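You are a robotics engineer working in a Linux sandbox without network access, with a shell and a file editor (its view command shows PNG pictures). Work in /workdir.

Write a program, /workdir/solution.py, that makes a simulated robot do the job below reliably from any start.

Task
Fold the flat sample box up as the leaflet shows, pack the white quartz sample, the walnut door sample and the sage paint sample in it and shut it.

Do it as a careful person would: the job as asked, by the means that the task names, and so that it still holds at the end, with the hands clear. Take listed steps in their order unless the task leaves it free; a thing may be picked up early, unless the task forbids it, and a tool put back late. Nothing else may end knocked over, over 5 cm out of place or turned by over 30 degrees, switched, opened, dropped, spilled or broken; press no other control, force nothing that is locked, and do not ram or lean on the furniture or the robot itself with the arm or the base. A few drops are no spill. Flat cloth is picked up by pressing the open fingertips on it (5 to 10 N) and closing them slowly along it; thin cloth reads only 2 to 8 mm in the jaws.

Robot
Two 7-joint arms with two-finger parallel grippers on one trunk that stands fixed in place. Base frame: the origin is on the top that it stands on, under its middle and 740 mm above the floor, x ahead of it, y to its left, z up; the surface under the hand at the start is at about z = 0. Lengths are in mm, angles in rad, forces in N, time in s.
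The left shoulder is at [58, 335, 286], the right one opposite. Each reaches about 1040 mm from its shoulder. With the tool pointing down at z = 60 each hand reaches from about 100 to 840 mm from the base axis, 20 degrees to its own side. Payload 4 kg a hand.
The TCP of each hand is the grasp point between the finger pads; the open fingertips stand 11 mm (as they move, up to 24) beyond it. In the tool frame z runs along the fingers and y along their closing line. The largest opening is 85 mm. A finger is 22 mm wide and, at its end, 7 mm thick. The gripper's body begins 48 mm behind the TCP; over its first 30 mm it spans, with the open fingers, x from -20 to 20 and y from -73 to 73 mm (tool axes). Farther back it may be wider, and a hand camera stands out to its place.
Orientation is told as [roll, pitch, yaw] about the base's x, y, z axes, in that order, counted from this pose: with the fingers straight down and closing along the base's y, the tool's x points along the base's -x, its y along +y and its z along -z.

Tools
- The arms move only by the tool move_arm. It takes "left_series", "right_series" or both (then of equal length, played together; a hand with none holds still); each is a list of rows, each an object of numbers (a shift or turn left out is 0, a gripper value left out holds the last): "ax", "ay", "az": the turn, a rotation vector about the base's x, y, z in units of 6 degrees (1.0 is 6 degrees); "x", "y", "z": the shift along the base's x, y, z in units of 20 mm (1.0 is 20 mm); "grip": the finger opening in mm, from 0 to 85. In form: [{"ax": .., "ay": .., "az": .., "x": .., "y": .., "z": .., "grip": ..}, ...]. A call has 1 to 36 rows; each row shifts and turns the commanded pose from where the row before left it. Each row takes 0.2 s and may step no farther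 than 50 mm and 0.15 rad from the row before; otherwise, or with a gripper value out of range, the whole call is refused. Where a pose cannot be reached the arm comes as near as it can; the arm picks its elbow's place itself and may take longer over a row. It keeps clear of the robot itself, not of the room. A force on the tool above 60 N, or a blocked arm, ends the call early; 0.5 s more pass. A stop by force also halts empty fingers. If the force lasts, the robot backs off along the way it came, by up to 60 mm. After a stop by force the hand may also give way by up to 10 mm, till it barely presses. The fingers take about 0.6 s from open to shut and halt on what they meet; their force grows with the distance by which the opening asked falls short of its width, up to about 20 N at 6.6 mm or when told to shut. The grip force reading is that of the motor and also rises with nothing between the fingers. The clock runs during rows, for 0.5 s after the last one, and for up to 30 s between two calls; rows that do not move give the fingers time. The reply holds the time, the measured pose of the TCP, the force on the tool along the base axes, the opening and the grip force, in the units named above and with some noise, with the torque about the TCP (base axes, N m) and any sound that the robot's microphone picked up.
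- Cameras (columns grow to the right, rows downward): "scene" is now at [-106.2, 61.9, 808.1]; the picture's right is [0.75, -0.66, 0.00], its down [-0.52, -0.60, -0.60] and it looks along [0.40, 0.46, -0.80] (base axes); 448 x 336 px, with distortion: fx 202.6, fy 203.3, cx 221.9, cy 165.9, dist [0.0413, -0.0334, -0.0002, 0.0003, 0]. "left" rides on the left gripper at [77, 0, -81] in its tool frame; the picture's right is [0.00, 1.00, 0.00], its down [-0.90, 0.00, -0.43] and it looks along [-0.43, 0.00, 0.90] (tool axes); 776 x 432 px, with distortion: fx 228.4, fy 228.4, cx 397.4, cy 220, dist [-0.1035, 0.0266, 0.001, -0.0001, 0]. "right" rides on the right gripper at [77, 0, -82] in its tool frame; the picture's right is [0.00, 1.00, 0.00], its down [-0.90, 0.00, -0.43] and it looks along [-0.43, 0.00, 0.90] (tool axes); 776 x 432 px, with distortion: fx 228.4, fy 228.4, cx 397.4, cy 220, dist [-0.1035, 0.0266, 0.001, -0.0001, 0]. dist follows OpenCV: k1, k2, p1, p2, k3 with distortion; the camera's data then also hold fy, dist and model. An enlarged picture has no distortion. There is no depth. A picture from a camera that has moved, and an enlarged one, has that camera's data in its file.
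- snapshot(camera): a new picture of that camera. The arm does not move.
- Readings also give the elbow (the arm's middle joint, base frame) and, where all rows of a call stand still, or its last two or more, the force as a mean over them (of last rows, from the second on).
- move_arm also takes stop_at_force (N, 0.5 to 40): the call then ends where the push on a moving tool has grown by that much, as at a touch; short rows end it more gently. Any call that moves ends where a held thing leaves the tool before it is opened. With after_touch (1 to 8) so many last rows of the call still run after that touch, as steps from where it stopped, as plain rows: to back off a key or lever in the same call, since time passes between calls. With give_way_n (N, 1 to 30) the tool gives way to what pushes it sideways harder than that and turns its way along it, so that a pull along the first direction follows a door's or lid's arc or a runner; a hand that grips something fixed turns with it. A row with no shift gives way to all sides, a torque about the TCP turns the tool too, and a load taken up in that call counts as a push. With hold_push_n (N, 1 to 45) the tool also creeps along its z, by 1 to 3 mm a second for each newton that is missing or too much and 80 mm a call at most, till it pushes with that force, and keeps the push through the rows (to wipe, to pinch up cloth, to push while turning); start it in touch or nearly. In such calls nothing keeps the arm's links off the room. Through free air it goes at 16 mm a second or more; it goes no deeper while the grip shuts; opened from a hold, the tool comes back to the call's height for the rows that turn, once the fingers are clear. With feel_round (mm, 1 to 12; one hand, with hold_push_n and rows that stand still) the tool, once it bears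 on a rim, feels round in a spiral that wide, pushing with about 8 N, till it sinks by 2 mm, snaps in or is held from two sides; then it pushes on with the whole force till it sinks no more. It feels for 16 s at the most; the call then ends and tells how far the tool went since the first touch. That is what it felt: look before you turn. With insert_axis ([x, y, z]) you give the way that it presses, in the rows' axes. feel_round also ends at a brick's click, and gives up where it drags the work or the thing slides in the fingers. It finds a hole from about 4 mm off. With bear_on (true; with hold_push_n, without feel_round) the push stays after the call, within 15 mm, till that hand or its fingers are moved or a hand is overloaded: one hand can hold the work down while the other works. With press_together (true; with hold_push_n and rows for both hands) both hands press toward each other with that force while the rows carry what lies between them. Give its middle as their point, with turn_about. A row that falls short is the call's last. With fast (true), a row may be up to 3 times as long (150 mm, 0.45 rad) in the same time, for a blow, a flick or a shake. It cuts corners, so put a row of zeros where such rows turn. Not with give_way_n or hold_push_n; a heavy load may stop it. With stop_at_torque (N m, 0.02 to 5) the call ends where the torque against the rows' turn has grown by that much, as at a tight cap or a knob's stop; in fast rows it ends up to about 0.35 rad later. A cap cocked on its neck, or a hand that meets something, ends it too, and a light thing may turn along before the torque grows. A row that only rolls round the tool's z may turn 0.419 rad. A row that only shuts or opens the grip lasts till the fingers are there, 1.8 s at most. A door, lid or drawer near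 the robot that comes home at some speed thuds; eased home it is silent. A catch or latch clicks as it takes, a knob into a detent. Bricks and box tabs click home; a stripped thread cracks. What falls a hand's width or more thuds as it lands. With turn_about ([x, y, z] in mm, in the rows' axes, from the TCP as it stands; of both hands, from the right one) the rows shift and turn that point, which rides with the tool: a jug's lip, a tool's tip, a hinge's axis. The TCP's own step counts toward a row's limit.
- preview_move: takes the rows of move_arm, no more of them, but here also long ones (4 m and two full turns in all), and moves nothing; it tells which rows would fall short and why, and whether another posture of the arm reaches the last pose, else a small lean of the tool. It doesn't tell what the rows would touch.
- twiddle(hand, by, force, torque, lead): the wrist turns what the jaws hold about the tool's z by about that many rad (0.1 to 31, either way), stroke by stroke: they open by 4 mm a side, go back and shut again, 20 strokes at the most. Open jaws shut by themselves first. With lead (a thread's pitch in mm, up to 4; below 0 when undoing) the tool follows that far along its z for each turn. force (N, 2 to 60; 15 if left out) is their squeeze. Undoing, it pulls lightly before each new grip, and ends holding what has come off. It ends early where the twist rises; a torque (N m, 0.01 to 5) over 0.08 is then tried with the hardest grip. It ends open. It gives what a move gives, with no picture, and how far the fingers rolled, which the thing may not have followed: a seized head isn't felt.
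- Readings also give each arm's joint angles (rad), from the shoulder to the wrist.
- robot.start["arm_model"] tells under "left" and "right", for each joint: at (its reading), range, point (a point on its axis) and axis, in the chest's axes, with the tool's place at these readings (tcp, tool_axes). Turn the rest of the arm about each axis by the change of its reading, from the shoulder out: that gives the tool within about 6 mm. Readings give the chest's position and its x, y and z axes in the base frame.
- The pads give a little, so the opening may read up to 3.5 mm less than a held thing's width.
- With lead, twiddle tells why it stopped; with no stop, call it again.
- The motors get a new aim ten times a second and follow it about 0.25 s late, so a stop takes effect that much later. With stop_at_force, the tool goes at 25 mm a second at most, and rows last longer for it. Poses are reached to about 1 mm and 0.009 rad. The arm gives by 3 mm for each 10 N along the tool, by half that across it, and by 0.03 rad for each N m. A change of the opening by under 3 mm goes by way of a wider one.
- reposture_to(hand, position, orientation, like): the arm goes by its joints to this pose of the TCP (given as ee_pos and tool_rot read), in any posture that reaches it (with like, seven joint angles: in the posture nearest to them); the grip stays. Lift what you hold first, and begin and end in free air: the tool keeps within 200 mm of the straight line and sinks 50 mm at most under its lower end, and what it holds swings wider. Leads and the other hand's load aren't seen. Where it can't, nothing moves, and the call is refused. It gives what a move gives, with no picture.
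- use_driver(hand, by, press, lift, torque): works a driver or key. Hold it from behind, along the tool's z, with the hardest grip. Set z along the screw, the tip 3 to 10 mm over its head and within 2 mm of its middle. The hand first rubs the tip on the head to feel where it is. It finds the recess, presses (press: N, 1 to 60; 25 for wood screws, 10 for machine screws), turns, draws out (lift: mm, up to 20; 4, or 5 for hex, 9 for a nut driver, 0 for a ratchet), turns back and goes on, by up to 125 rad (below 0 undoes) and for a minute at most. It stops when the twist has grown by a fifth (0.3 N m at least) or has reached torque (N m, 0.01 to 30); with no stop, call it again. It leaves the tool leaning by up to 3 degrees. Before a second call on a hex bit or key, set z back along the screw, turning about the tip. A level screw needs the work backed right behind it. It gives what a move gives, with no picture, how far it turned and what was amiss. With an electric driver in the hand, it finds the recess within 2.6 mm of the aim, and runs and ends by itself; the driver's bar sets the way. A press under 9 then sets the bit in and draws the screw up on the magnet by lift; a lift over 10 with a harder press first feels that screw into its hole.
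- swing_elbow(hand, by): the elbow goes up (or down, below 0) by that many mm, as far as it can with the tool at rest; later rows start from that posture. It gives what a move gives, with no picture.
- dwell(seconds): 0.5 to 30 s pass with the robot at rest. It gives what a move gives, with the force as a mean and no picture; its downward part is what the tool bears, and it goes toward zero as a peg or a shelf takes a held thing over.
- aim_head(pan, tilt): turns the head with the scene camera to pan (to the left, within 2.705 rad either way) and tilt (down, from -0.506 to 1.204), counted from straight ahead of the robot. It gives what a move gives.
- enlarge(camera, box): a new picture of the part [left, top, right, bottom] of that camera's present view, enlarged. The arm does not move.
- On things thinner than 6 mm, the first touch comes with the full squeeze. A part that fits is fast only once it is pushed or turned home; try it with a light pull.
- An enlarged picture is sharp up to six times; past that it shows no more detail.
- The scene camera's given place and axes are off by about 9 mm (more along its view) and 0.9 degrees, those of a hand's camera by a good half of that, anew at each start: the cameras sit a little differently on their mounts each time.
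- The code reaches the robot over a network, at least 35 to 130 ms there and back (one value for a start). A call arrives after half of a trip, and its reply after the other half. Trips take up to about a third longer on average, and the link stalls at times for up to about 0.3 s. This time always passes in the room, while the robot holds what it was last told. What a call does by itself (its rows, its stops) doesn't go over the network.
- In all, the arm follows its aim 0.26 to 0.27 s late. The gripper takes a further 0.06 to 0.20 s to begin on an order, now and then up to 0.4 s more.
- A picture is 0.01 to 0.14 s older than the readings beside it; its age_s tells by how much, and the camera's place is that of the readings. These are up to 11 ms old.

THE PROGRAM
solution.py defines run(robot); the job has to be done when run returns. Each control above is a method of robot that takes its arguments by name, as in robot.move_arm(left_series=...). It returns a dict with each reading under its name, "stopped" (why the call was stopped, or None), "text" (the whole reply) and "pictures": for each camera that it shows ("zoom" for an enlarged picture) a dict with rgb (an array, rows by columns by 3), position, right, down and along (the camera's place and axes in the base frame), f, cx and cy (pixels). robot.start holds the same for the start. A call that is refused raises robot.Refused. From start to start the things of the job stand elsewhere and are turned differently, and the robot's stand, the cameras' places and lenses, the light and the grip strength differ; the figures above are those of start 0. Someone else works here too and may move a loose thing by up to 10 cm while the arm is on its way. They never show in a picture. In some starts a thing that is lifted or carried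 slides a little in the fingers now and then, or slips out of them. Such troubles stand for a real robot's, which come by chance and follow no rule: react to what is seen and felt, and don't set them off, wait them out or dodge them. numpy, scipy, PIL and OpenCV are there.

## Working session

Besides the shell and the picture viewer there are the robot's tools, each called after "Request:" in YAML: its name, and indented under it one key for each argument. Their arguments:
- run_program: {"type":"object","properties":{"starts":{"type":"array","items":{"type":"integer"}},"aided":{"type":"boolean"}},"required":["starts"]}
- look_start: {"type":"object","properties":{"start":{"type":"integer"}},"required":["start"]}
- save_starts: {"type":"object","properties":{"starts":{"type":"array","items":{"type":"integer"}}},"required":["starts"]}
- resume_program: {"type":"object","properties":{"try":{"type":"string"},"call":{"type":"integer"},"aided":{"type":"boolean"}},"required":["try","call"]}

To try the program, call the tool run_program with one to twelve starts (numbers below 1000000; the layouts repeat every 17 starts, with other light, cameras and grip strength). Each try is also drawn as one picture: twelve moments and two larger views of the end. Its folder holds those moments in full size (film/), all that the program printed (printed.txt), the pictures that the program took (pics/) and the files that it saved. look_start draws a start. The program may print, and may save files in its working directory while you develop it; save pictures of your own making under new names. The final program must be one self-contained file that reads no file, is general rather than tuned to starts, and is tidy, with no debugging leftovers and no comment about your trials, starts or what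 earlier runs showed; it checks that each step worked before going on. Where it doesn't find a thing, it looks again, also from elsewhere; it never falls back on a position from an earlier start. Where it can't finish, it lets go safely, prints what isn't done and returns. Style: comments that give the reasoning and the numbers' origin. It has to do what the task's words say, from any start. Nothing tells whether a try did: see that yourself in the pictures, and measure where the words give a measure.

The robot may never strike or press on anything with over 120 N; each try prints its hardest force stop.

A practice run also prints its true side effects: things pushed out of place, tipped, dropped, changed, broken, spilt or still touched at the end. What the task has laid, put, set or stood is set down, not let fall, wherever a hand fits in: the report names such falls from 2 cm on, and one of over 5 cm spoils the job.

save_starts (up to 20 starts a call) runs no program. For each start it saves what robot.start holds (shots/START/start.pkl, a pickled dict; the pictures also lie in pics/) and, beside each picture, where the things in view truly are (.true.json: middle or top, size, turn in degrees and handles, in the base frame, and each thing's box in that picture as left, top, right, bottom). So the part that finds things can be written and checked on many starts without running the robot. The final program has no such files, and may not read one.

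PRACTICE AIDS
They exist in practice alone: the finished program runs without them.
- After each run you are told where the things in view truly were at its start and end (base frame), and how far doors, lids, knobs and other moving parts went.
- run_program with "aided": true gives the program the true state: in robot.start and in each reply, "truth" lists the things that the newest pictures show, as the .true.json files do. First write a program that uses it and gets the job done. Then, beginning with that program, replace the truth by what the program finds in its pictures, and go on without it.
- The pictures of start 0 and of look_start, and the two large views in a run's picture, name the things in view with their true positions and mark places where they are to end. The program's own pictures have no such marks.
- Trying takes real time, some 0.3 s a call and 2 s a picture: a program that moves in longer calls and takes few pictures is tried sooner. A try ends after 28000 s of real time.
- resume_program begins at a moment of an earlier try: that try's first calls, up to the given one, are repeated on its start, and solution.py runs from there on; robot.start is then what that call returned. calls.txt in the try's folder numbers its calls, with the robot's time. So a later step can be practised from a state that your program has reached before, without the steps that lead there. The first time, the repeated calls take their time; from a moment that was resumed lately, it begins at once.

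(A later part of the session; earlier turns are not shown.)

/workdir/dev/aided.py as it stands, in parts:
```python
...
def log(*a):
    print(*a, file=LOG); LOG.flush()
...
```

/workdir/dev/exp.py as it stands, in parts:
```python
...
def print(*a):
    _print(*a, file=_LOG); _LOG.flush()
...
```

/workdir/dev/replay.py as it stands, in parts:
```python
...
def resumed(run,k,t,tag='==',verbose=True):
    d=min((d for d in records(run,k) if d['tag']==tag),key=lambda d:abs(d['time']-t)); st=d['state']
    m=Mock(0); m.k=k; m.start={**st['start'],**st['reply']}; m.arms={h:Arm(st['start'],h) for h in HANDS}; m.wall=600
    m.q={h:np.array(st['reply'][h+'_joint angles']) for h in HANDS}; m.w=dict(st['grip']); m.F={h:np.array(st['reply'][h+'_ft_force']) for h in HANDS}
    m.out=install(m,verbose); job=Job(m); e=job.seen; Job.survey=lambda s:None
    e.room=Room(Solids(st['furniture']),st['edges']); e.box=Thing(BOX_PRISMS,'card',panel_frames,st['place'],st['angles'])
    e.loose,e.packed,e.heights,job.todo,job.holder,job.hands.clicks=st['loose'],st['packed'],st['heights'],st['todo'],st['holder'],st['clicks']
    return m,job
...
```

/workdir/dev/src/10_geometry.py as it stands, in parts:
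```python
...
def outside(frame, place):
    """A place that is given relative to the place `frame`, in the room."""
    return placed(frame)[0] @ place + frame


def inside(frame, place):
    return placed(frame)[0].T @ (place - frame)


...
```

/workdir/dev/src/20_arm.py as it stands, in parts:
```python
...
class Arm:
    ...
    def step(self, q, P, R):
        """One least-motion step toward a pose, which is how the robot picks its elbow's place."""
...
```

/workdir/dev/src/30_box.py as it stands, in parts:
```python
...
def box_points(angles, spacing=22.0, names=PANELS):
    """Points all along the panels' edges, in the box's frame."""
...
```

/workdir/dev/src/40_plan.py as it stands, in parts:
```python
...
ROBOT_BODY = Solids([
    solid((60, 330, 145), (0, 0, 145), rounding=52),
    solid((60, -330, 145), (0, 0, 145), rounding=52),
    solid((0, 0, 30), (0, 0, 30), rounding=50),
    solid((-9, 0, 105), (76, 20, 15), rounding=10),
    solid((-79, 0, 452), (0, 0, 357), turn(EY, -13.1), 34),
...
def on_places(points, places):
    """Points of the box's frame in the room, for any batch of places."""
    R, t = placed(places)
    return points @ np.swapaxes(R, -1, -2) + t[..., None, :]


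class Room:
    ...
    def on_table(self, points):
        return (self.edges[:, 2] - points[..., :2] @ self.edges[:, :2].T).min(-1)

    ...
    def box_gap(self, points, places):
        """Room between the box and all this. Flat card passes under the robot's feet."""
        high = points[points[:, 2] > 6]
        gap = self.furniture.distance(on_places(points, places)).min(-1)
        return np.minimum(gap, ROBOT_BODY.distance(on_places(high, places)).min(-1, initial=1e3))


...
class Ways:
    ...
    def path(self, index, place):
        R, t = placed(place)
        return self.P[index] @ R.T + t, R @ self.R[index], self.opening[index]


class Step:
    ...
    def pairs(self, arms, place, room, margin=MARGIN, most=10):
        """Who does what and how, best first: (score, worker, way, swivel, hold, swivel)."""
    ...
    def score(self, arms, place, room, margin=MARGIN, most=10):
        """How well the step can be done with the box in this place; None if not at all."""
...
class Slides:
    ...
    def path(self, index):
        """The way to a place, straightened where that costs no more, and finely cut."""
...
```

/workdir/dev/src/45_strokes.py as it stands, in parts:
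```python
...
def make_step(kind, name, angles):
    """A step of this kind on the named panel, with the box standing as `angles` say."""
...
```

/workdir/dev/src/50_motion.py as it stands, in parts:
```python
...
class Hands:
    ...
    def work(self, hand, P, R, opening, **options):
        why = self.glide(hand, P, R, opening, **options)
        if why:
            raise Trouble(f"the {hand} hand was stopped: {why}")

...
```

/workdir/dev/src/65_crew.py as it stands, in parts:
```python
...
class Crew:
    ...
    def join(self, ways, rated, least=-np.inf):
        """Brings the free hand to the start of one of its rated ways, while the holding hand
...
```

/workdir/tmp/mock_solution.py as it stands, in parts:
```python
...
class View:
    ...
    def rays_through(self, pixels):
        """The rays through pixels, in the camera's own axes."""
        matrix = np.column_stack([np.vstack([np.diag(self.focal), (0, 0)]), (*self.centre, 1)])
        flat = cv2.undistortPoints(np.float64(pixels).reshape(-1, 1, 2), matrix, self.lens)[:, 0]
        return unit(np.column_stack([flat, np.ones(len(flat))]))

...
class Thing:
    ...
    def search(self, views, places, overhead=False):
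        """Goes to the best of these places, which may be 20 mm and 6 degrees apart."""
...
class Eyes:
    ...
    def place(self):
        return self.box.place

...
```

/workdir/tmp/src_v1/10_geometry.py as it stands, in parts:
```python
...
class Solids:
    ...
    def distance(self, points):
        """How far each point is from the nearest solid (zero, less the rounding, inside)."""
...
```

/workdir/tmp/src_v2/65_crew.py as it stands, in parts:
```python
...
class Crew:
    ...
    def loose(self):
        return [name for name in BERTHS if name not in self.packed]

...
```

```bash
cd /workdir; ls runs | tail -45 | tr '\n' ' '; cat > /tmp/r.py <<'EOF'
import glob,re
for f in sorted(glob.glob('runs/06[0-4]*/log.txt')+glob.glob('runs/05[5-9]*/log.txt')):
    st={}; step=None; out=[]
    for l in open(f):
        if '==' in l: step=' '.join(l.split('==')[1].split()[:2])
        if step and step.startswith('roll') and ' way ' in l: out.append(f"\n   [rs={st.get('rs')} ls={st.get('ls')} fw={st.get('fw')} wt={st.get('wt')} iw={st.get('iw')}] {l.split('way')[1].strip()}")
        for k,v in re.findall(r'(\w+)=(-?\d+)(?=\s|$)',l): st[k]=v
        if step and step.startswith('roll') and re.search(r' (rolled|squeezed|done) ',l): out.append(f"{l.split()[1][:3]} {st.get('fw')}/{st.get('wt')}/{st.get('iw')}")
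        if step and step.startswith('seat') and re.search(r' (done) ',l): out.append(f"SEAT {st.get('fw')}/{st.get('wt')}/{st.get('iw')}")
    print(f.split('/')[1],' '.join(out))
EOF
python3 /tmp/r.py
```

```text
052_start9 053_start9 054_start9 055_start9 056_start9 057_start9 058_start9 060_start1 060_start11 060_start2 060_start6 061_start0 061_start11 061_start2 061_start4 061_start7 061_start9 062_start4 063_start30 063_start34 063_start35 063_start36 063_start37 063_start38 063_start39 063_start40 063_start42 063_start45 063_start46 063_start49 064_start50 064_start51 064_start52 064_start53 064_start54 064_start55 064_start56 064_start57 064_start58 064_start59 064_start60 064_start61 065_start57 066_start57 066_start58 055_start9 
056_start9 
057_start9 
058_start9 
060_start1 
060_start11 
060_start2 
060_start6 
061_start0 
061_start11 
061_start2 
061_start4 
061_start7 
061_start9 
062_start4 
063_start30 
   [rs=90 ls=91 fw=34 wt=1 iw=1] right (0, 0, -1) rol 90/98/42 squ 90/71/109 don 90/78/101 SEAT 89/90/89
063_start34 
063_start35 
063_start36 
   [rs=90 ls=87 fw=34 wt=1 iw=1] left (0, 0, -1) rol 90/98/49 squ 90/71/109 don 90/78/101 SEAT 90/92/88
063_start37 
   [rs=92 ls=90 fw=33 wt=1 iw=1] left (0, 0, -1) rol 88/97/50 squ 90/73/108 don 90/78/102 SEAT 90/94/85
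063_start38 
   [rs=90 ls=90 fw=36 wt=1 iw=1] right (0, 12, 1) rol 90/98/44 squ 90/70/110 don 90/78/101 SEAT 89/90/90
063_start39 
063_start40 
   [rs=87 ls=92 fw=35 wt=1 iw=1] right (0, 0, -1) rol 90/98/40 squ 90/71/109 don 90/78/101 SEAT 89/90/90
063_start42 
   [rs=90 ls=91 fw=34 wt=1 iw=1] right (0, 0, -1) rol 90/98/42 squ 90/71/109 don 90/78/101 SEAT 89/90/90
063_start45 
063_start46 
   [rs=92 ls=91 fw=34 wt=1 iw=1] left (0, -24, -1) rol 90/98/45 squ 90/72/108 don 90/77/102 SEAT 90/92/87
063_start49 
   [rs=92 ls=90 fw=35 wt=1 iw=1] right (0, 0, -1) rol 90/98/39 squ 90/72/108 don 90/79/100 SEAT 89/90/89
064_start50 
   [rs=92 ls=92 fw=35 wt=1 iw=1] left (0, -24, -1) rol 88/85/65 squ 90/71/109 don 90/75/104 SEAT 90/92/87
064_start51 
   [rs=90 ls=92 fw=34 wt=1 iw=1] right (0, 0, -1) rol 90/98/47 squ 90/72/108 don 90/78/102 SEAT 89/89/90
064_start52 
   [rs=90 ls=90 fw=34 wt=1 iw=1] right (0, 0, -1) rol 90/98/40 squ 90/72/108 don 90/79/100 SEAT 89/90/90
064_start53 
   [rs=92 ls=76 fw=33 wt=1 iw=1] right (0, -12, 1) rol 91/64/53 squ 90/71/110 don 90/71/108 SEAT 89/88/91
064_start54 
   [rs=92 ls=90 fw=35 wt=1 iw=1] left (0, -12, 1) rol 88/97/48 squ 90/72/108 don 90/78/101 SEAT 90/92/88
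064_start55 
   [rs=92 ls=92 fw=35 wt=1 iw=1] right (0, 0, -1) rol 89/96/47 squ 90/71/110 don 90/78/101 SEAT 89/90/89
064_start56 
   [rs=90 ls=92 fw=34 wt=1 iw=1] right (0, 0, -1) rol 90/98/39 squ 90/71/109 don 90/79/100 SEAT 89/90/89
064_start57 
   [rs=92 ls=92 fw=35 wt=1 iw=1] right (0, 12, -1) rol 90/69/72 squ 90/69/111 don 52/40/63 
   [rs=91 ls=91 fw=52 wt=40 iw=63] right (0, 0, -1) rol 87/57/90 squ 90/63/117 don 52/40/69 
   [rs=91 ls=91 fw=52 wt=40 iw=69] right (0, 12, 1) rol 87/53/95 squ 90/61/118 don 52/40/71 
   [rs=91 ls=91 fw=52 wt=40 iw=70] right (0, 24, -1) rol 87/54/95 squ 90/62/118 don 52/40/71
064_start58 
   [rs=92 ls=90 fw=34 wt=1 iw=1] left (0, 0, -1) rol 90/98/45 squ 90/76/105 don 90/79/100 SEAT 90/92/87
064_start59 
   [rs=92 ls=90 fw=34 wt=1 iw=1] left (0, 0, -1) rol 90/98/43 squ 90/72/108 don 90/78/100 SEAT 90/92/87
064_start60 
   [rs=90 ls=92 fw=34 wt=1 iw=1] right (0, 0, -1) rol 90/98/38 squ 90/70/110 don 90/79/100 SEAT 89/90/89
064_start61 
   [rs=90 ls=92 fw=34 wt=1 iw=1] left (0, -24, 1) rol 90/98/55 
   [rs=90 ls=91 fw=51 wt=56 iw=56] left (0, -12, -1) rol 87/74/77 squ 90/71/109 don 90/77/102 SEAT 90/92/88
```

```bash
cd /workdir; cat dev/x10.py; for f in runs/06[34]*/log.txt; do echo "$f: first: $(grep -m3 -E ' (score|way) ' $f | awk '{$1="";print}' | tr '\n' ' ') | shut: $(sed -n '/== shut/,$p' $f | grep -E ' (score|way) ' | awk '{$1="";print}' | tr '\n' ' ')"; done | sed 's/np.float64//g; s/runs\///; s/\/log.txt//'
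```

```text
def drag_test(job):
    hands, seen = job.hands, job.seen
    ways = hold_ways([(0, 0)], Solids())
    hand = 'left'
    n, sw, sc, _ = ways.rate(job.arms[hand], seen.place, seen.room.solids, Solids(), MARGIN)
    for i in range(len(n)):
        f = job.posture_for(hand, ways.path(n[i], seen.place), sw[i], job.obstacles())
        if f: break
    log('way', ways.choices[n[i]]); job.go_to(hand, f[0], 0); job.look_at_box(hand)
    P, R, _ = ways.path(n[i], seen.place); T = placed(seen.place)[0]; job.note('start', hand)
    for opening in (0, 80):
        for force in (5, 15):
            hands.must_move(hand, P[1] + 25 * UP, R[0], opening); hands.wait(hand, 3)
            hands.move(hand, P[1] - 5 * UP, step=5., stop_at_force=3.)
            hands.wait(hand, 6, hold_push_n=float(force)); job.note(f'o{opening} f{force} down', hand)
            for d in (T @ [25, 0, 0], T @ [-25, 0, 0], T @ [0, 25, 0], T @ [0, -25, 0]):
                hands.move(hand, [hands.aim[hand][0] + d] * 3, step=5., hold_push_n=float(force)); job.note('moved', hand)
            if opening:
                for a in (10, -10):
                    hands.move(hand, [hands.aim[hand][0]] * 3, turn(UP, a) @ hands.aim[hand][1], angle=0.04, hold_push_n=float(force)); job.note('turned', hand)
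    hands.must_move(hand, P[0], R[0], 0); job.find_box()
def roll_front(self, name, hand, choice):
    hands = self.hands
    lines = roll_lines(self.seen.angles)
    P, R, opening = self.in_room(jaw_poses(name, lines, *choice))
    hands.work(hand, P[:2], R[:2], opening[:2], step=20.0)
    for k in range(2, len(P) - 3):
        hands.work(hand, P[k:k+1], R[k:k+1], opening[k:k+1], step=8.0, angle=0.07); self.note(f"r{k} {I(lines[k])}", hand)
    hands.work(hand, P[-3:-2], R[-3:-2], opening[-3:-2], step=8.0, angle=0.07)
    hands.settle(hand, P[-3]); self.note("settled", hand)
    hands.work(hand, P[-2:-1] + (hands.aim[hand][0] - P[-3]) * UP, R[-2:-1], opening[-2:-1], step=4.0)
    hands.set_grip(hand, 0); hands.wait(hand, 6); self.note("squeezed", hand)
    for _ in range(2):
        hands.set_grip(hand, 14); self.note("eased", hand)
        hands.move(hand, hands.aim[hand][0] + 16 * UP, step=6.); self.note("risen", hand)
        hands.set_grip(hand, 0); self.note("regripped", hand)
        hands.move(hand, hands.aim[hand][0] - 16 * UP, step=3.); self.note("dragged", hand)
    hands.set_grip(hand, 26); self.note("opened", hand)
    hands.work(hand, P[-1:], R[-1:], opening[-1:], step=20.0)
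Job.roll_front = roll_front
def survey(self, _inner=Job.survey):
    _inner(self); drag_test(self); self.todo = self.todo[:11]
Job.survey = survey
063_start30: first:  score -inf  way right (0, 12, -1)  score -inf  | shut:  score 79.6  way left (-35, 0, 1) 
063_start34: first:  | shut: 
063_start35: first:  score -inf  score -inf  score -inf  | shut: 
063_start36: first:  score 57.8  way left (0, 24, 1)  score -inf  | shut:  score 79.6  way left (0, 0, 1) 
063_start37: first:  score 52.7  way left (-50, 0, 1)  score -inf  | shut: 
063_start38: first:  score 51.6  way left (50, 0, 1)  score 57.5  | shut:  score 79.6  way left (0, 0, -1) 
063_start39: first:  | shut: 
063_start40: first:  score 48.1  way left (50, 34, 1)  score 44.1  | shut:  score 73.0  way left (-35, -12, -1) 
063_start42: first:  score -inf  way right (0, 24, 1)  score -inf  | shut: 
063_start45: first:  | shut: 
063_start46: first:  score -inf  way right (50, 12, 1)  score -inf  | shut:  score 72.9  way left (-35, -12, -1) 
063_start49: first:  score -inf  way right (0, 12, -1)  score -inf  | shut:  score 79.6  way left (0, 0, -1) 
064_start50: first:  score -inf  way right (50, 12, 1)  score -inf  | shut:  score 65.4  way left (35, 24, -1)  score 79.6  way left (0, 0, -1) 
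064_start51: first:  score -inf  way right (50, 0, -1)  score -inf  | shut:  score 79.3  way left (0, 0, -1) 
064_start52: first:  score -inf  way left (0, 0, 1)  score -inf  | shut: 
064_start53: first:  score -inf  way right (50, 34, -1)  score -inf  | shut:  score 78.2  way left (35, 0, -1) 
064_start54: first:  score -inf  way right (0, -12, 1)  score -inf  | shut:  score 79.4  way left (0, 0, 1) 
064_start55: first:  score 51.8  way left (50, 0, 1)  score 57.5  | shut:  score 79.8  way left (0, 0, -1) 
064_start56: first:  score 54.8  way left (-50, 24, 1)  score 50.8  | shut:  score 79.6  way left (0, 0, -1) 
064_start57: first:  score -inf  way left (0, -24, -1)  score -inf  | shut: 
064_start58: first:  score -inf  way right (0, 12, 1)  score -inf  | shut:  score 78.2  way left (-35, 0, 1)  score 78.2  way left (0, -12, -1) 
064_start59: first:  score -inf  way right (0, 24, 1)  score -inf  | shut:  score 73.0  way left (-35, -12, -1)  score 80.3  way left (0, 0, -1) 
064_start60: first:  score 51.6  score 51.6  way left (50, 0, 1)  | shut:  score 79.5  way left (0, 0, -1) 
064_start61: first:  score -inf  way right (0, 12, -1)  score -inf  | shut:  score 78.0  way left (35, 0, -1)  score 80.0  way right (0, 0, -1) 
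```

```bash
cd /workdir; cat dev/replay.py; cat dev/lib.py | head -60; cat dev/mockall.sh; ls runs/06[34]*/data.pkl -la | awk '{print $5,$9}'; cat dev/truthroom.py
```

```text
"""A Job on the kinematic mock, in a state that a real try has saved."""
import sys; sys.path.insert(0,'/workdir/dev')
from mock import *
def records(run,k):
    out=[]
    with open(f'/workdir/runs/{run}_start{k}/data.pkl','rb') as f:
        while True:
            try: d=pickle.load(f)
            except Exception: break
            if d['tag']!='view': out.append(d)
    return out
def resumed(run,k,t,tag='==',verbose=True):
    d=min((d for d in records(run,k) if d['tag']==tag),key=lambda d:abs(d['time']-t)); st=d['state']
    m=Mock(0); m.k=k; m.start={**st['start'],**st['reply']}; m.arms={h:Arm(st['start'],h) for h in HANDS}; m.wall=600
    m.q={h:np.array(st['reply'][h+'_joint angles']) for h in HANDS}; m.w=dict(st['grip']); m.F={h:np.array(st['reply'][h+'_ft_force']) for h in HANDS}
    m.out=install(m,verbose); job=Job(m); e=job.seen; Job.survey=lambda s:None
    e.room=Room(Solids(st['furniture']),st['edges']); e.box=Thing(BOX_PRISMS,'card',panel_frames,st['place'],st['angles'])
    e.loose,e.packed,e.heights,job.todo,job.holder,job.hands.clicks=st['loose'],st['packed'],st['heights'],st['todo'],st['holder'],st['clicks']
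    return m,job
if __name__=='__main__':
    m,job=resumed(sys.argv[1],int(sys.argv[2]),float(sys.argv[3])); job.fold_and_pack(); print(*m.out)
import os; os.environ['OMP_NUM_THREADS']=os.environ['OPENBLAS_NUM_THREADS']='1'
import glob, json, pickle, sys, time
G={}; exec(compile(''.join(open(f).read() for f in sorted(glob.glob('/workdir/dev/src/*.py')))+open('/workdir/dev/truthroom.py').read(),'all.py','exec'),G); globals().update(G)
np.set_printoptions(suppress=True, precision=1, linewidth=200)
SHOTS=sorted(int(k.split('/')[-2]) for k in glob.glob('/workdir/shots/*/'))
def shot(k):
    s=pickle.load(open(f'/workdir/shots/{k}/start.pkl','rb')); T={}
    for f in glob.glob(f'/workdir/shots/{k}/pics/*.true.json'):
        for x in json.load(open(f))['things']: T[x['name']]=x
    return s,T
def sheet(tiles,cols,name='m'):
    h=max(t.shape[0] for t in tiles); w=max(t.shape[1] for t in tiles); W=np.zeros((h*((len(tiles)+cols-1)//cols),w*cols,3),np.uint8)
    for i,t in enumerate(tiles): W[i//cols*h:i//cols*h+t.shape[0], i%cols*w:i%cols*w+t.shape[1]]=t
    cv2.imwrite(f'/workdir/tmp/{name}.png',W[...,::-1])
def dots(im,view,P,c,s=1,r=0):
    for u,v in view.project(np.array(P,float).reshape(-1,3)): cv2.circle(im,(int(round((u+.5)*s-.5)),int(round((v+.5)*s-.5))),r,c,-1)
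def load(run,k):
    out=[]
    with open(f'/workdir/runs/{run}_start{k}/data.pkl','rb') as f:
        while True:
            try: out.append(pickle.load(f))
            except Exception: break
    return out
class Stub: pass
def eyes_for(D):
    s=D[0]['reply']; h=Stub(); h.arms={x:Arm(s,x) for x in HANDS}; h.reply=s; h.robot=Stub(); h.robot.start=s; return Eyes(h)
def view_of(e,d):
    r=dict(d['reply']); r['pictures']={c:{**p,'rgb':cv2.imdecode(p['rgb'],1)} for c,p in r['pictures'].items()}
    e.hands.reply=d['hands']; v=e.view(d['camera'],r); v.rgb=r['pictures'][d['camera']]['rgb']; return v
def tplace(T,name='flat sample box'):
    t=T[name]; return np.array([*t['centre'][:2],t['yaw']-90*(name=='flat sample box')],float)
def tangles(T): return {n:t['now'] for n,t in T.items() if 'now' in t}
def err(a,b,per=360): return np.r_[(a-b)[:2],wrap((a-b)[2],per)]
def overlay(v,thing,s=1,im=None):
    im=cv2.resize(v.rgb,None,fx=s,fy=s) if im is None else im
    part,point,across,bare=v.contours(thing.prisms,thing.frames())
    dots(im,v,point[bare],(255,0,0),s,1); dots(im,v,point[~bare],(0,0,255),s,1); return im
def surveyed(run,k,D=None):
    D=D or load(run,k); st=[d for d in D if d['tag']=='state'][0]; S=[d for d in D if d['tag']=='survey']; e=eyes_for(S); T=S[-1]['truth']
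    for c in CAMERAS: e.mounts[c][:]=st['mounts'][c]
    e.leaflet=Thing(SHEET_PRISM,"paper",lambda _: {0: SHEET_FRAME},st['leaflet'],{}); e.box=Thing(BOX_PRISMS,"card",panel_frames,tplace(T),{})
    e.room=Room(LEAFLET_SOLIDS.moved(*placed(st['leaflet'])),st['edges']); e.greys=dict(st['greys'])
    return e,S,T
#!/bin/bash
# usage: mockall.sh starts...
cd /workdir; cat dev/src/*.py dev/truthroom.py > tmp/mock_solution.py
printf '%s\n' "$@" | xargs -P2 -I{} sh -c 'python3 dev/mock.py {} 2>&1 | tail -4' 
38520934 runs/063_start30/data.pkl
1726704 runs/063_start34/data.pkl
4112732 runs/063_start35/data.pkl
39355620 runs/063_start36/data.pkl
35477272 runs/063_start38/data.pkl
1708347 runs/063_start39/data.pkl
38051960 runs/063_start40/data.pkl
36479661 runs/063_start42/data.pkl
1721748 runs/063_start45/data.pkl
35111837 runs/063_start46/data.pkl
36470848 runs/064_start50/data.pkl
34158935 runs/064_start51/data.pkl
40683691 runs/064_start52/data.pkl
37026271 runs/064_start54/data.pkl
33956761 runs/064_start55/data.pkl
39798425 runs/064_start56/data.pkl
26842440 runs/064_start57/data.pkl
36012522 runs/064_start58/data.pkl
34246490 runs/064_start59/data.pkl
37489412 runs/064_start60/data.pkl
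39012431 runs/064_start61/data.pkl
def truth_room(T):
    lf = T['sample box leaflet']; yaw = lf['yaw']
    # table yaw: 45 or 0
    A = abs(wrap(yaw-45,180)) < 22
    n = np.array([.7071,-.7071,0]) if A else EX
    c = np.array([*lf['centre'][:2],0.]); Ry = turn(UP,yaw)
    if Ry[:,1]@n < 0: Ry = turn(UP,yaw+180)
    d = 436 if A else 596 if c[0]<400 else 636
    ax = np.column_stack([n,np.cross(UP,n),UP])
    items=[solid(n*(d+500),(500,3000,3000),ax,4)]
    items += LEAFLET_SOLIDS.moved(*placed([*c[:2], yaw])).items
    return Room(Solids(items), [(-.7071,.7071,260),(.7071,.7071,900),(-.7071,-.7071,300),(.7071,-.7071,436)] if A else [(-1,0,704-d),(0,1,444 if d<600 else 404),(0,-1,860),(1,0,d)]), n, d
KNOWN = {3: [{'name': 'white quartz sample', 'centre': [264.0, 208.0, 10.0], 'yaw': -141.0}, {'name': 'walnut door sample', 'centre': [393.0, -60.0, 10.0], 'yaw': 54.0}, {'name': 'sage paint sample', 'centre': [452.0, 88.0, 10.0], 'yaw': -3.0}, {'name': 'sample box leaflet', 'centre': [462.0, -364.0, 133.0], 'yaw': -105.0}], 8: [{'name': 'white quartz sample', 'centre': [505.0, 603.0, 10.0], 'yaw': 46.0}, {'name': 'walnut door sample', 'centre': [703.0, 453.0, 10.0], 'yaw': 128.0}, {'name': 'sage paint sample', 'centre': [547.0, 380.0, 10.0], 'yaw': 72.0}, {'name': 'sample box leaflet', 'centre': [408.0, 44.0, 133.0], 'yaw': -141.0}], 5: [{'name': 'white quartz sample', 'centre': [369.0, 646.0, 10.0], 'yaw': -139.0}, {'name': 'walnut door sample', 'centre': [577.0, 280.0, 10.0], 'yaw': -64.0}, {'name': 'sage paint sample', 'centre': [720.0, 407.0, 10.0], 'yaw': -128.0}, {'name': 'sample box leaflet', 'centre': [399.0, 44.0, 133.0], 'yaw': -131.0}], 9: [{'name': 'white quartz sample', 'centre': [632.0, 616.0, 10.0], 'yaw': -45.0}, {'name': 'walnut door sample', 'centre': [423.0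, 663.0, 10.0], 'yaw': 16.0}, {'name': 'sage paint sample', 'centre': [600.0, 354.0, 10.0], 'yaw': -135.0}, {'name': 'sample box leaflet', 'centre': [364.0, 30.0, 133.0], 'yaw': -142.0}], 2: [{'name': 'white quartz sample', 'centre': [613.0, 469.0, 10.0], 'yaw': 138.0}, {'name': 'walnut door sample', 'centre': [466.0, 532.0, 10.0], 'yaw': -146.0}, {'name': 'sage paint sample', 'centre': [548.0, 257.0, 10.0], 'yaw': 127.0}, {'name': 'sample box leaflet', 'centre': [348.0, -45.0, 133.0], 'yaw': -130.0}], 11: [{'name': 'white quartz sample', 'centre': [338.0, 626.0, 10.0], 'yaw': 53.0}, {'name': 'walnut door sample', 'centre': [481.0, 609.0, 10.0], 'yaw': 148.0}, {'name': 'sage paint sample', 'centre': [537.0, 470.0, 10.0], 'yaw': 136.0}, {'name': 'sample box leaflet', 'centre': [423.0, 71.0, 133.0], 'yaw': -131.0}], 6: [{'name': 'white quartz sample', 'centre': [433.0, 568.0, 10.0], 'yaw': -107.0}, {'name': 'walnut door sample', 'centre': [545.0, 510.0, 10.0], 'yaw': -173.0}, {'name': 'sage paint sample', 'centre': [477.0, 319.0, 10.0], 'yaw': 21.0}, {'name': 'sample box leaflet', 'centre': [344.0, -49.0, 133.0], 'yaw': -137.0}], 14: [{'name': 'white quartz sample', 'centre': [511.0, 350.0, 10.0], 'yaw': -107.0}, {'name': 'walnut door sample', 'centre': [489.0, 573.0, 10.0], 'yaw': -133.0}, {'name': 'sage paint sample', 'centre': [655.0, 475.0, 10.0], 'yaw': 46.0}, {'name': 'sample box leaflet', 'centre': [518.0, 77.0, 133.0], 'yaw': -133.0}], 7: [{'name': 'white quartz sample', 'centre': [459.0, 538.0, 10.0], 'yaw': 54.0}, {'name': 'walnut door sample', 'centre': [350.0, 639.0, 10.0], 'yaw': -130.0}, {'name': 'sage paint sample', 'centre': [638.0, 297.0, 10.0], 'yaw': -149.0}, {'name': 'sample box leaflet', 'centre': [358.0, -58.0, 133.0], 'yaw': -142.0}], 0: [{'name': 'white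 quartz sample', 'centre': [404.0, 691.0, 10.0], 'yaw': 27.0}, {'name': 'walnut door sample', 'centre': [567.0, 629.0, 10.0], 'yaw': -105.0}, {'name': 'sage paint sample', 'centre': [572.0, 338.0, 10.0], 'yaw': -166.0}, {'name': 'sample box leaflet', 'centre': [433.0, 34.0, 133.0], 'yaw': -127.0}], 10: [{'name': 'white quartz sample', 'centre': [526.0, 492.0, 10.0], 'yaw': -91.0}, {'name': 'walnut door sample', 'centre': [542.0, 698.0, 10.0], 'yaw': 23.0}, {'name': 'sage paint sample', 'centre': [618.0, 324.0, 10.0], 'yaw': 104.0}, {'name': 'sample box leaflet', 'centre': [449.0, 86.0, 133.0], 'yaw': -138.0}], 15: [{'name': 'white quartz sample', 'centre': [412.0, 641.0, 10.0], 'yaw': 42.0}, {'name': 'walnut door sample', 'centre': [487.0, 490.0, 10.0], 'yaw': -120.0}, {'name': 'sage paint sample', 'centre': [741.0, 433.0, 10.0], 'yaw': -112.0}, {'name': 'sample box leaflet', 'centre': [502.0, 163.0, 133.0], 'yaw': -131.0}], 12: [{'name': 'white quartz sample', 'centre': [450.0, 698.0, 10.0], 'yaw': 123.0}, {'name': 'walnut door sample', 'centre': [601.0, 343.0, 10.0], 'yaw': 78.0}, {'name': 'sage paint sample', 'centre': [590.0, 537.0, 10.0], 'yaw': -76.0}, {'name': 'sample box leaflet', 'centre': [374.0, -11.0, 133.0], 'yaw': -136.0}], 16: [{'name': 'white quartz sample', 'centre': [517.0, 691.0, 10.0], 'yaw': 177.0}, {'name': 'walnut door sample', 'centre': [585.0, 461.0, 10.0], 'yaw': -92.0}, {'name': 'sage paint sample', 'centre': [583.0, 306.0, 10.0], 'yaw': -66.0}, {'name': 'sample box leaflet', 'centre': [331.0, 9.0, 133.0], 'yaw': -131.0}], 4: [{'name': 'white quartz sample', 'centre': [366.0, 665.0, 10.0], 'yaw': 52.0}, {'name': 'walnut door sample', 'centre': [523.0, 580.0, 10.0], 'yaw': 104.0}, {'name': 'sage paint sample', 'centre': [668.0, 421.0, 10.0], 'yaw':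 148.0}, {'name': 'sample box leaflet', 'centre': [493.0, 70.0, 133.0], 'yaw': -131.0}], 1: [{'name': 'white quartz sample', 'centre': [94.0, 168.0, 10.0], 'yaw': -63.0}, {'name': 'walnut door sample', 'centre': [3.0, 200.0, 10.0], 'yaw': 96.0}, {'name': 'sage paint sample', 'centre': [273.0, 34.0, 10.0], 'yaw': 117.0}, {'name': 'sample box leaflet', 'centre': [359.0, -283.0, 133.0], 'yaw': -92.0}]}
START = None
```

```bash
cd /workdir; cat > /tmp/first.py <<'EOF'
import sys; sys.path.insert(0,'/workdir/dev')
from replay import *
import glob
for f in sorted(glob.glob('/workdir/runs/06[34]*/data.pkl')):
    run,k=f.split('/')[-2].split('_start'); k=int(k)
    try: m,job=resumed(run,k,0,verbose=False)
    except Exception as e: continue
    e=job.seen; out=[]
    for s in ('right','left'):
        st=make_step('crease',s+' side',{})
        pts=on_places(st.points,e.place); high=st.points[:,2]>6
        pr=st.pairs(job.arms,e.place,e.room.solids)
        out.append(f"{s[0]}: furn flat {e.room.furniture.distance(pts[~high]).min():4.0f} high {e.room.furniture.distance(pts[high]).min():4.0f} body {ROBOT_BODY.distance(pts[high]).min():4.0f} foot {e.room.on_table(on_places(st.footing,e.place)).min():4.0f} best {pr[0][0] if pr else -99:4.0f} {str(st.work.choices[pr[0][2]]) if pr else '':14}")
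    print(k%17,k,e.place.round(0),' | '.join(out))
EOF
dev/py /tmp/first.py | sort -n
```

```text
0 51 [279. 312.  32.] r: furn flat   10 high  191 body  -27 foot   52 best   61 (0, 24, 1)     | l: furn flat   10 high   19 body  129 foot  147 best   50 (50, 0, -1)   
1 35 [735. 177.  88.] r: furn flat   -4 high   -4 body  491 foot -215 best  -99                | l: furn flat   -4 high   -4 body  671 foot -318 best  -99               
1 52 [ 121. -169.   86.] r: furn flat   -4 high  178 body  -39 foot   48 best   49 (0, 0, 1)      | l: furn flat   -4 high    6 body   47 foot  150 best  -99               
2 36 [282. 279.  30.] r: furn flat    7 high  191 body  -19 foot   76 best   58 (0, 24, 1)     | l: furn flat    7 high   17 body  151 foot  170 best  -99               
3 54 [ 162. -111.   96.] r: furn flat   24 high  250 body  -36 foot   41 best   54 (-50, 12, 1)   | l: furn flat   24 high   84 body  132 foot  142 best   58 (0, -12, 1)   
4 38 [318. 379.  23.] r: furn flat   54 high  226 body   53 foot   33 best   52 (50, 0, 1)     | l: furn flat   54 high   60 body  102 foot  120 best   57 (0, 12, 1)    
4 55 [317. 379.  23.] r: furn flat   52 high  223 body   52 foot   32 best   52 (50, 0, 1)     | l: furn flat   52 high   57 body  101 foot  119 best   57 (0, 12, 1)    
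5 56 [331. 409.  23.] r: furn flat   38 high  222 body   79 foot   21 best   55 (-50, 12, 1)   | l: furn flat   38 high   45 body  104 foot  108 best   51 (50, 12, -1)  
6 40 [195. 233.  43.] r: furn flat   64 high  248 body  -24 foot   53 best   48 (50, 34, 1)    | l: furn flat   64 high   69 body   94 foot  157 best   47 (0, 12, -1)   
6 57 [196. 234.  43.] r: furn flat   65 high  249 body  -23 foot   53 best   47 (50, 34, 1)    | l: furn flat   65 high   70 body   96 foot  157 best   48 (0, -24, -1)  
7 58 [267. 350.  38.] r: furn flat  137 high  321 body  -28 foot   19 best   59 (50, 12, 1)    | l: furn flat  137 high  141 body  110 foot  119 best   60 (0, 12, 1)    
8 42 [301. 418.  55.] r: furn flat   46 high  263 body   10 foot  -11 best   51 (0, 12, 1)     | l: furn flat   46 high   91 body  154 foot   87 best   61 (0, 24, 1)    
8 59 [302. 418.  55.] r: furn flat   46 high  263 body   11 foot   -6 best   51 (0, 12, 1)     | l: furn flat   46 high   91 body  155 foot   92 best   61 (0, 24, 1)    
9 60 [313. 362.  18.] r: furn flat   27 high  210 body   47 foot   45 best   52 (50, 0, 1)     | l: furn flat   27 high   34 body   91 foot  125 best   48 (50, 0, -1)   
10 61 [276. 348.  49.] r: furn flat   50 high  241 body  -27 foot   28 best   57 (50, 12, 1)    | l: furn flat   50 high   63 body  145 foot  130 best   54 (0, 12, -1)   
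12 46 [266. 428.  35.] r: furn flat  147 high  331 body   23 foot  -40 best   51 (50, 0, 1)     | l: furn flat  147 high  151 body   68 foot   58 best   55 (0, 12, 1)    
13 30 [257. 412.  49.] r: furn flat   74 high  258 body  -13 foot  -31 best   52 (0, 12, 1)     | l: furn flat   74 high   79 body   99 foot   71 best   55 (0, 24, -1)   
16 50 [251. 426.  32.] r: furn flat   97 high  281 body   19 foot  -48 best   52 (50, 0, 1)     | l: furn flat   97 high  101 body   44 foot   48 best   55 (50, 12, 1)   
```

```bash
cd /workdir; grep -E ' (moved|down|start|turned) |HEARD|^way' runs/066_start57/log.txt | head -24 | cut -c1-170; cat > /tmp/first2.py <<'EOF'
import sys; sys.path.insert(0,'/workdir/dev')
from replay import *
for run,k in (('064',52),('063',36)):
    m,job=resumed(run,k,0,verbose=False); e=job.seen
    steps=[make_step('crease',s+' side',{}) for s in ('right','left')]
    t=time.time(); print(k,e.place,{n[:2]:inside(e.place,s).round() for n,s in e.loose.items()})
    pts=box_points({},36.)
    for y in range(60,-61,-20):
        row=[]
        for x in range(-140,141,20):
            p=outside(e.place,np.array([x,y,0.]))
            sc=[s.score(job.arms,p,e.room,12) for s in steps]
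            g=e.room.box_gap(pts,p)
            row.append('/'.join('--' if v is None else f'{v:2.0f}' for v in sc)+('#' if g<4 else ' '))
        print(f'{y:4}',' '.join(row))
    print(time.time()-t)
EOF
dev/py /tmp/first2.py; sed -n 1,116p dev/src/10_geometry.py
```

```text
way ((0, 0), 240, 27, 0)
  147 start l tip=-2,0,83 e=0,0,0 F=0,0,0 w=0 oF=0,0,0 
  154 o0 f5 down l tip=1,0,7 e=0,0,0 F=-2,-2,6 w=0 oF=0,1,0 bw=0 fw=0 box=195,234,43t0
  156 moved l tip=26,0,8 e=0,0,0 F=-1,0,3 w=0 oF=1,-1,0 rfe=0 box=200,239,43t0
  158 moved l tip=3,2,8 e=0,0,0 F=2,0,7 w=0 oF=0,0,-1 lfe=0 box=190,233,43t0
  160 moved l tip=1,25,8 e=0,0,0 F=0,0,3 w=0 oF=0,0,-1 box=187,235,44t0
  162 moved l tip=2,4,8 e=0,0,0 F=0,3,8 w=0 oF=0,0,0 box=196,229,43t0
  168 o0 f15 down l tip=0,-1,7 e=0,0,0 F=-3,-2,15 w=0 oF=0,0,0 
  170 moved l tip=24,-1,7 e=0,0,0 F=-5,-1,13 w=0 oF=1,0,0 box=206,240,43t0
  172 moved l tip=5,2,7 e=0,0,0 F=8,-2,18 w=0 oF=1,1,1 wt=0 box=196,234,43t0
  175 moved l tip=0,23,7 e=0,0,0 F=-1,-5,11 w=0 oF=1,0,-1 box=186,241,43t0
  177 moved l tip=2,5,7 e=0,0,0 F=-2,5,19 w=0 oF=0,0,1 box=195,235,43t0
  183 o80 f5 down l tip=0,-2,8 e=0,0,0 F=0,0,5 w=81 oF=0,0,0 
  185 moved l tip=25,-2,8 e=0,0,0 F=-2,-1,3 w=81 oF=-1,0,0 box=201,242,43t0
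  188 moved l tip=2,-1,8 e=0,0,0 F=2,1,5 w=82 oF=0,0,1 box=193,232,43t0
  190 moved l tip=0,22,8 e=0,0,0 F=-2,-1,3 w=81 oF=0,0,1 box=187,237,43t0
  192 moved l tip=2,3,8 e=0,0,0 F=2,3,10 w=82 oF=0,0,1 box=197,226,43t0
  194 turned l tip=0,1,8 e=0,0,0 F=1,2,8 w=81 oF=0,0,0 box=198,223,43t0
  196 turned l tip=1,-2,8 e=0,0,0 F=0,-1,3 w=81 oF=0,0,-1 
  202 o80 f15 down l tip=-1,-4,7 e=0,0,0 F=-2,-4,14 w=84 oF=0,-1,0 
  204 moved l tip=23,-2,7 e=0,0,0 F=-5,-2,12 w=85 oF=-1,0,0 box=210,237,42t0
  206 moved l tip=5,2,7 e=0,0,0 F=8,1,20 w=84 oF=-1,-1,0 box=204,232,42t0
  208 moved l tip=0,22,6 e=0,0,0 F=0,-3,11 w=83 oF=1,0,0 box=191,240,43t0
  211 moved l tip=2,7,5 e=0,0,0 F=-1,7,19 w=86 oF=0,1,0 box=200,231,42t0
52 [ 121.1 -169.2   85.9] {'wh': array([330.,  50.,  31.]), 'wa': array([360., 143.,  10.]), 'sa': array([ 210., -138.,   31.])}
  60 --/--  --/--  --/--  --/--  --/--  --/--  --/--  --/--  --/--  --/37  --/36  --/32  --/25  --/26  --/-- 
  40 --/--  --/--  --/--  --/--  --/--  --/--  --/--  --/--  --/--  --/--  --/--  --/28  --/47  --/40  --/37 
  20 --/--  --/--  --/--  --/--  --/--  --/--  --/--  --/--  --/--  --/--  --/--  --/12  --/40  --/36  --/32 
   0 --/--# --/--# --/--# --/--# --/--# --/--# --/--# --/--# --/--# --/--# --/--# --/--# --/--# --/--# --/--#
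 -20 --/--# --/--# --/--# --/--# --/--# --/--# --/--# --/--# --/--# --/--# --/--# --/--# --/--# --/--# --/--#
 -40 --/--# --/--# --/--# --/--# --/--# --/--# --/--# --/--# --/--# --/--# --/--# --/--# --/--# --/--# --/--#
 -60 --/--# --/--# --/--# --/--# --/--# --/--# --/--# --/--# --/--# --/--# --/--# --/--# --/--# --/--# --/--#
0.2500498294830322
36 [282.2 278.5  30.3] {'wh': array([379.,  -4., 108.]), 'wa': array([288., 123.,   4.]), 'sa': array([ 218., -153.,   97.])}
  60 --/51  --/53  --/54  --/54  --/54  --/54  --/54  --/52  --/51  --/49  52/54  54/51  51/55  53/54  58/55 
  40 --/52  --/52  --/53  --/50  --/51  --/54  --/51  --/50  --/48  --/51  54/49  57/39  55/37  53/46  57/44 
  20 --/51  --/51  --/51  --/51  --/47  --/50  --/50  --/45  --/40  --/29  60/36  57/35  52/28  54/35  58/41 
   0 --/45  --/51  --/43  --/45  --/47  --/--  --/32  --/--  --/--  --/--  58/37  --/--  54/32  55/35  55/38 
 -20 --/41  --/--  --/--# --/--# --/--# --/--# --/--# --/--# --/--# --/--# --/--# --/--# --/--# --/--# --/--#
 -40 --/--# --/--# --/--# --/--# --/--# --/--# --/--# --/--# --/--# --/--# --/--# --/--# --/--# --/--# --/--#
 -60 --/--# --/--# --/--# --/--# --/--# --/--# --/--# --/--# --/--# --/--# --/--# --/--# --/--# --/--# --/--#
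1.1016285419464111
import itertools
import re

import cv2
import numpy as np
from scipy import ndimage, optimize, sparse, spatial
from scipy.sparse import csgraph
from scipy.spatial.transform import Rotation

HANDS = ("left", "right")
CAMERAS = ("scene",) + HANDS
OTHER = {"left": "right", "right": "left"}
EX, EY, UP = np.eye(3)
TOOL_DOWN = np.diag([-1.0, 1.0, -1.0])  # the tool's axes where tool_rot reads zero


class Trouble(Exception):
    """A step did not work; the caller may try it again or give up."""


class OutOfReach(Trouble):
    """A step cannot be done with the box where it lies."""


class NoRoute(OutOfReach):
    """An arm cannot get to a posture from where it is."""


class Moved(Trouble):
    """A thing is not where it was when the hand set out for it."""


# --------------------------------------------------------------------------- geometry

def unit(v):
    return v / np.maximum(np.linalg.norm(v, axis=-1, keepdims=True), 1e-9)


def turn(axis, degrees):
    """Rotation matrices about one axis, by one angle or by an array of them."""
    x, y, z = np.asarray(axis, float) / np.linalg.norm(axis)
    cross = np.array([[0, -z, y], [z, 0, -x], [-y, x, 0]])
    angle = np.radians(np.asarray(degrees, float))[..., None, None]
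    return np.eye(3) + np.sin(angle) * cross + (1 - np.cos(angle)) * (cross @ cross)


def rotvec(R):
    return Rotation.from_matrix(R.reshape(-1, 3, 3)).as_rotvec().reshape(R.shape[:-2] + (3,))


def tool_axes(z, y):
    """The tool's rotation with the fingers along z, closing as nearly along y as can be."""
    z = unit(np.asarray(z, float))
    y = unit(y - z * (z @ y))
    return np.column_stack([np.cross(y, z), y, z])


def wrap(degrees, period=360.0):
    return (degrees + period / 2) % period - period / 2


def placed(place):
    """Rotation and shift of a place (x, y, yaw in degrees) on the table."""
    place = np.asarray(place, float)
    return turn(UP, place[..., 2]), place * [1.0, 1.0, 0.0]


def outside(frame, place):
    """A place that is given relative to the place `frame`, in the room."""
    return placed(frame)[0] @ place + frame


def inside(frame, place):
    return placed(frame)[0].T @ (place - frame)


def misplacement(a, b):
    """How far two places are apart, in mm; a degree counts as 2 mm."""
    return np.hypot(np.linalg.norm((a - b)[:2]), 2 * wrap((a - b)[2]))


class Solids:
    """A set of oriented boxes with rounded edges; a box with two zero sizes is a rod."""

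    def __init__(self, items=()):
        self.items = list(items)  # each: middle, axes (columns), half sizes, rounding

    def __add__(self, other):
        return Solids(self.items + other.items)

    def moved(self, R, t):
        return Solids((R @ c + t, R @ A, h, r) for c, A, h, r in self.items)

    def distance(self, points):
        """How far each point is from the nearest solid (zero, less the rounding, inside)."""
        flat = np.ascontiguousarray(points.reshape(-1, 3).T, np.float32)
        best = np.full(flat.shape[1], 1e4, np.float32)
        for c, A, half, rounding in self.items:
            q = np.abs(np.float32(A.T) @ flat - np.float32(A.T @ c)[:, None])
            q = np.maximum(q - np.float32(half)[:, None], 0)
            np.minimum(best, np.sqrt((q * q).sum(0)) - rounding, out=best)
        return best.reshape(points.shape[:-1])


def solid(middle, half, axes=np.eye(3), rounding=0.0):
    return np.asarray(middle, float), axes, np.asarray(half, float), rounding


def gap_between(a, radii_a, b, radii_b):
    """Smallest gap between sphere sets a (n, s, 3) and b (m, t, 3), as an n by m table."""
    fa, fb = np.float32(a.reshape(-1, 3)), np.float32(np.swapaxes(b, 0, 1))
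    own, best = (fa * fa).sum(1), np.full((len(b), len(fa)), 1e4, np.float32)
    for centres, radius in zip(fb, np.float32(radii_b)):
        squared = centres @ (-2 * fa.T) + own + (centres * centres).sum(1)[:, None]
        np.minimum(best, np.sqrt(np.abs(squared)) - radius, out=best)
    return (best.reshape(len(b), len(a), -1) - np.float32(radii_a)).min(2).T
```

```bash
cd /workdir; sed -n '/== crease/,/== ear/p' runs/064_start53/log.txt | grep -vE ' lift ' | cut -c1-190 | head -40; echo; for f in runs/06[34]*/log.txt; do python3 - "$f" <<'EOF'
import sys,re
st={};step='';way=''
for l in open(sys.argv[1]):
    if '==' in l: step=l.split('==')[1].split('call')[0].strip()
    if ' way ' in l: way=l.split('way')[1].strip()
    for k,v in re.findall(r'(\w+)=(-?\d+)(?=\s|$)',l): st[k]=v
    if step.startswith('crease') and re.search(r', -?(24|34),',way) and ' done ' in l: print(sys.argv[1][5:16],step,way,{k:st.get(k) for k in {'right side':['rs'],'left side':['ls'],'lid flap':['flap'],'left lid wing':['llw'],'right lid wing':['rlw']}.get(step[7:],[])})
EOF
done
```

```text
  120 == crease right side call 53 cpu 38
  120 score -inf
  140 sample True [ 2.2  2.6 -0. ] box=281,279,30t0 WH=613,469,138z10 WA=466,532,-146z10 SA=548,257,127z10
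  142 sample False [-0.   0.  -0.1] 
  146 grasped l tip=221,-152,5 e=0,0,0 F=1,0,0 w=48 oF=0,0,0 SA=549,259,127z10
  152 down l tip=429,-195,5 e=0,0,0 F=1,0,0 w=48 oF=0,0,1 SA=751,325,127z10
  155 laid [-0.4 -2.4 -0.2] False 
  160 look 1 err [ 2.8 -0.6  0.1]  
  168 bear l tip=50,-44,2 e=0,0,0 F=1,1,38 w=0 oF=0,0,1 bw=0 fw=0 lfe=0 rfe=0
  173 look 1 err [ 1.8 -1.5  0.2]  
  173 way right (50, 34, -1)
  176 bear l tip=51,-44,2 e=0,0,0 F=0,8,41 w=0 oF=0,0,0 
  182 edge r tip=-50,-152,2 e=0,0,0 F=0,-1,-1 w=0 oF=1,7,41 
  200 deepest r tip=-49,-75,30 e=1,-8,16 F=-10,-16,30 w=0 oF=1,9,40 ls=130
  206 creased r tip=-49,-86,18 e=0,0,0 F=0,-10,27 w=0 oF=1,10,38 
  208 look 2 err [ 2.4 -0.5  0. ]  ls=127
  208 done r tip=-57,-98,95 e=0,0,0 F=0,0,-1 w=0 oF=1,8,41 
  208 == crease right side call 100 cpu 45
  208 score -inf
  222 contradicted (np.int64(73), np.int64(71))
  248 look 1 err [ 1.8 -1.2 -0.1] ls+11 ls=76 box=280,281,29t0
  248 TROUBLE the box has been moved 
  248 trouble l tip=67,90,410 e=0,0,0 F=1,0,0 w=0 oF=0,1,0 
  248 trouble r tip=-54,-4,202 e=0,0,0 F=0,1,0 w=85 oF=1,0,0 
  248 score -inf
  248 slide [282.2 280.8  28.9] [402.2 320.8  -1.1] 12 1
  270 sample True [-1.9  1.4 -0.5] 
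  271 sample False [ 0.1  0.1 -0.1] 
  276 grasped l tip=284,129,6 e=0,0,1 F=-1,0,1 w=48 oF=-1,-1,0 WA=467,530,-147z10
  281 down l tip=406,284,6 e=0,0,0 F=0,1,0 w=48 oF=0,-1,0 WA=499,725,-146z10
  284 laid [-0.4 -1.1 -0.6] False WA=499,724,-146z10
  296 look 2 err [ 4.2 -2.8 -0.4] ls+10 
  304 gripped l tip=0,-94,26 e=0,-1,1 F=-1,-1,4 w=3 oF=0,0,1 ls=90 box=284,277,29t0
  306 slid l tip=76,-103,26 e=0,-2,1 F=1,0,0 w=3 oF=-1,0,0 box=400,318,-1t0
  309 look 2 err [ 3.7 -0.8 -0.4]  ls=76
  323 look 1 err [ 2.1 -1.  -0.3]  lid=0
  330 bear r tip=-50,-45,5 e=0,0,0 F=-1,0,33 w=0 oF=-1,1,0 bw=0
  335 look 1 err [ 0.9  0.7 -0.1]  
  335 way left (-50, 0, 1)
  338 bear r tip=-49,-46,5 e=0,0,0 F=0,-6,33 w=0 oF=0,0,0 

063_start36 crease right side left (0, 24, 1) {'rs': '144'}
063_start36 crease left side right (50, 34, -1) {'ls': '86'}
063_start36 crease left lid wing left (-22, -24, 1) {'llw': '100'}
063_start38 crease left lid wing left (-22, 24, 1) {'llw': '100'}
063_start38 crease right lid wing right (22, 24, -1) {'rlw': '100'}
063_start40 crease right side left (50, 34, 1) {'rs': '87'}
063_start40 crease right lid wing left (0, 24, 1) {'rlw': '100'}
063_start42 crease right side right (0, 24, 1) {'rs': None}
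063_start42 crease right lid wing right (-22, 24, 1) {'rlw': '100'}
063_start46 crease right side left (-50, 34, 1) {'rs': '92'}
063_start46 crease right lid wing left (0, 24, 1) {'rlw': '100'}
063_start49 crease left lid wing left (-22, 24, 1) {'llw': '100'}
063_start49 crease right lid wing right (22, 34, -1) {'rlw': '100'}
064_start50 crease right lid wing left (-22, 34, 1) {'rlw': '100'}
064_start50 crease right lid wing left (22, 24, 1) {'rlw': '103'}
064_start51 crease right lid wing left (22, -24, -1) {'rlw': '100'}
064_start52 crease left lid wing right (0, -34, 1) {'llw': '100'}
064_start53 crease right side right (50, 34, -1) {'rs': None}
064_start53 crease right lid wing right (22, 34, 1) {'rlw': '100'}
064_start54 crease right lid wing left (22, -24, 1) {'rlw': '100'}
064_start55 crease left lid wing left (0, 24, 1) {'llw': '100'}
064_start55 crease right lid wing right (22, 34, -1) {'rlw': '100'}
064_start56 crease right side left (-50, 24, 1) {'rs': '92'}
064_start56 crease left lid wing left (0, 24, 1) {'llw': '100'}
064_start57 crease right side left (0, -24, -1) {'rs': None}
064_start59 crease right side right (0, 24, 1) {'rs': None}
064_start59 crease lid flap right (35, 24, 1) {'flap': '78'}
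064_start59 crease right lid wing left (22, 24, 1) {'rlw': '100'}
064_start60 crease right lid wing right (-22, 24, 1) {'rlw': '100'}
064_start61 crease right side left (50, 24, 1) {'rs': '90'}
064_start61 crease right lid wing right (22, 24, -1) {'rlw': '100'}
```

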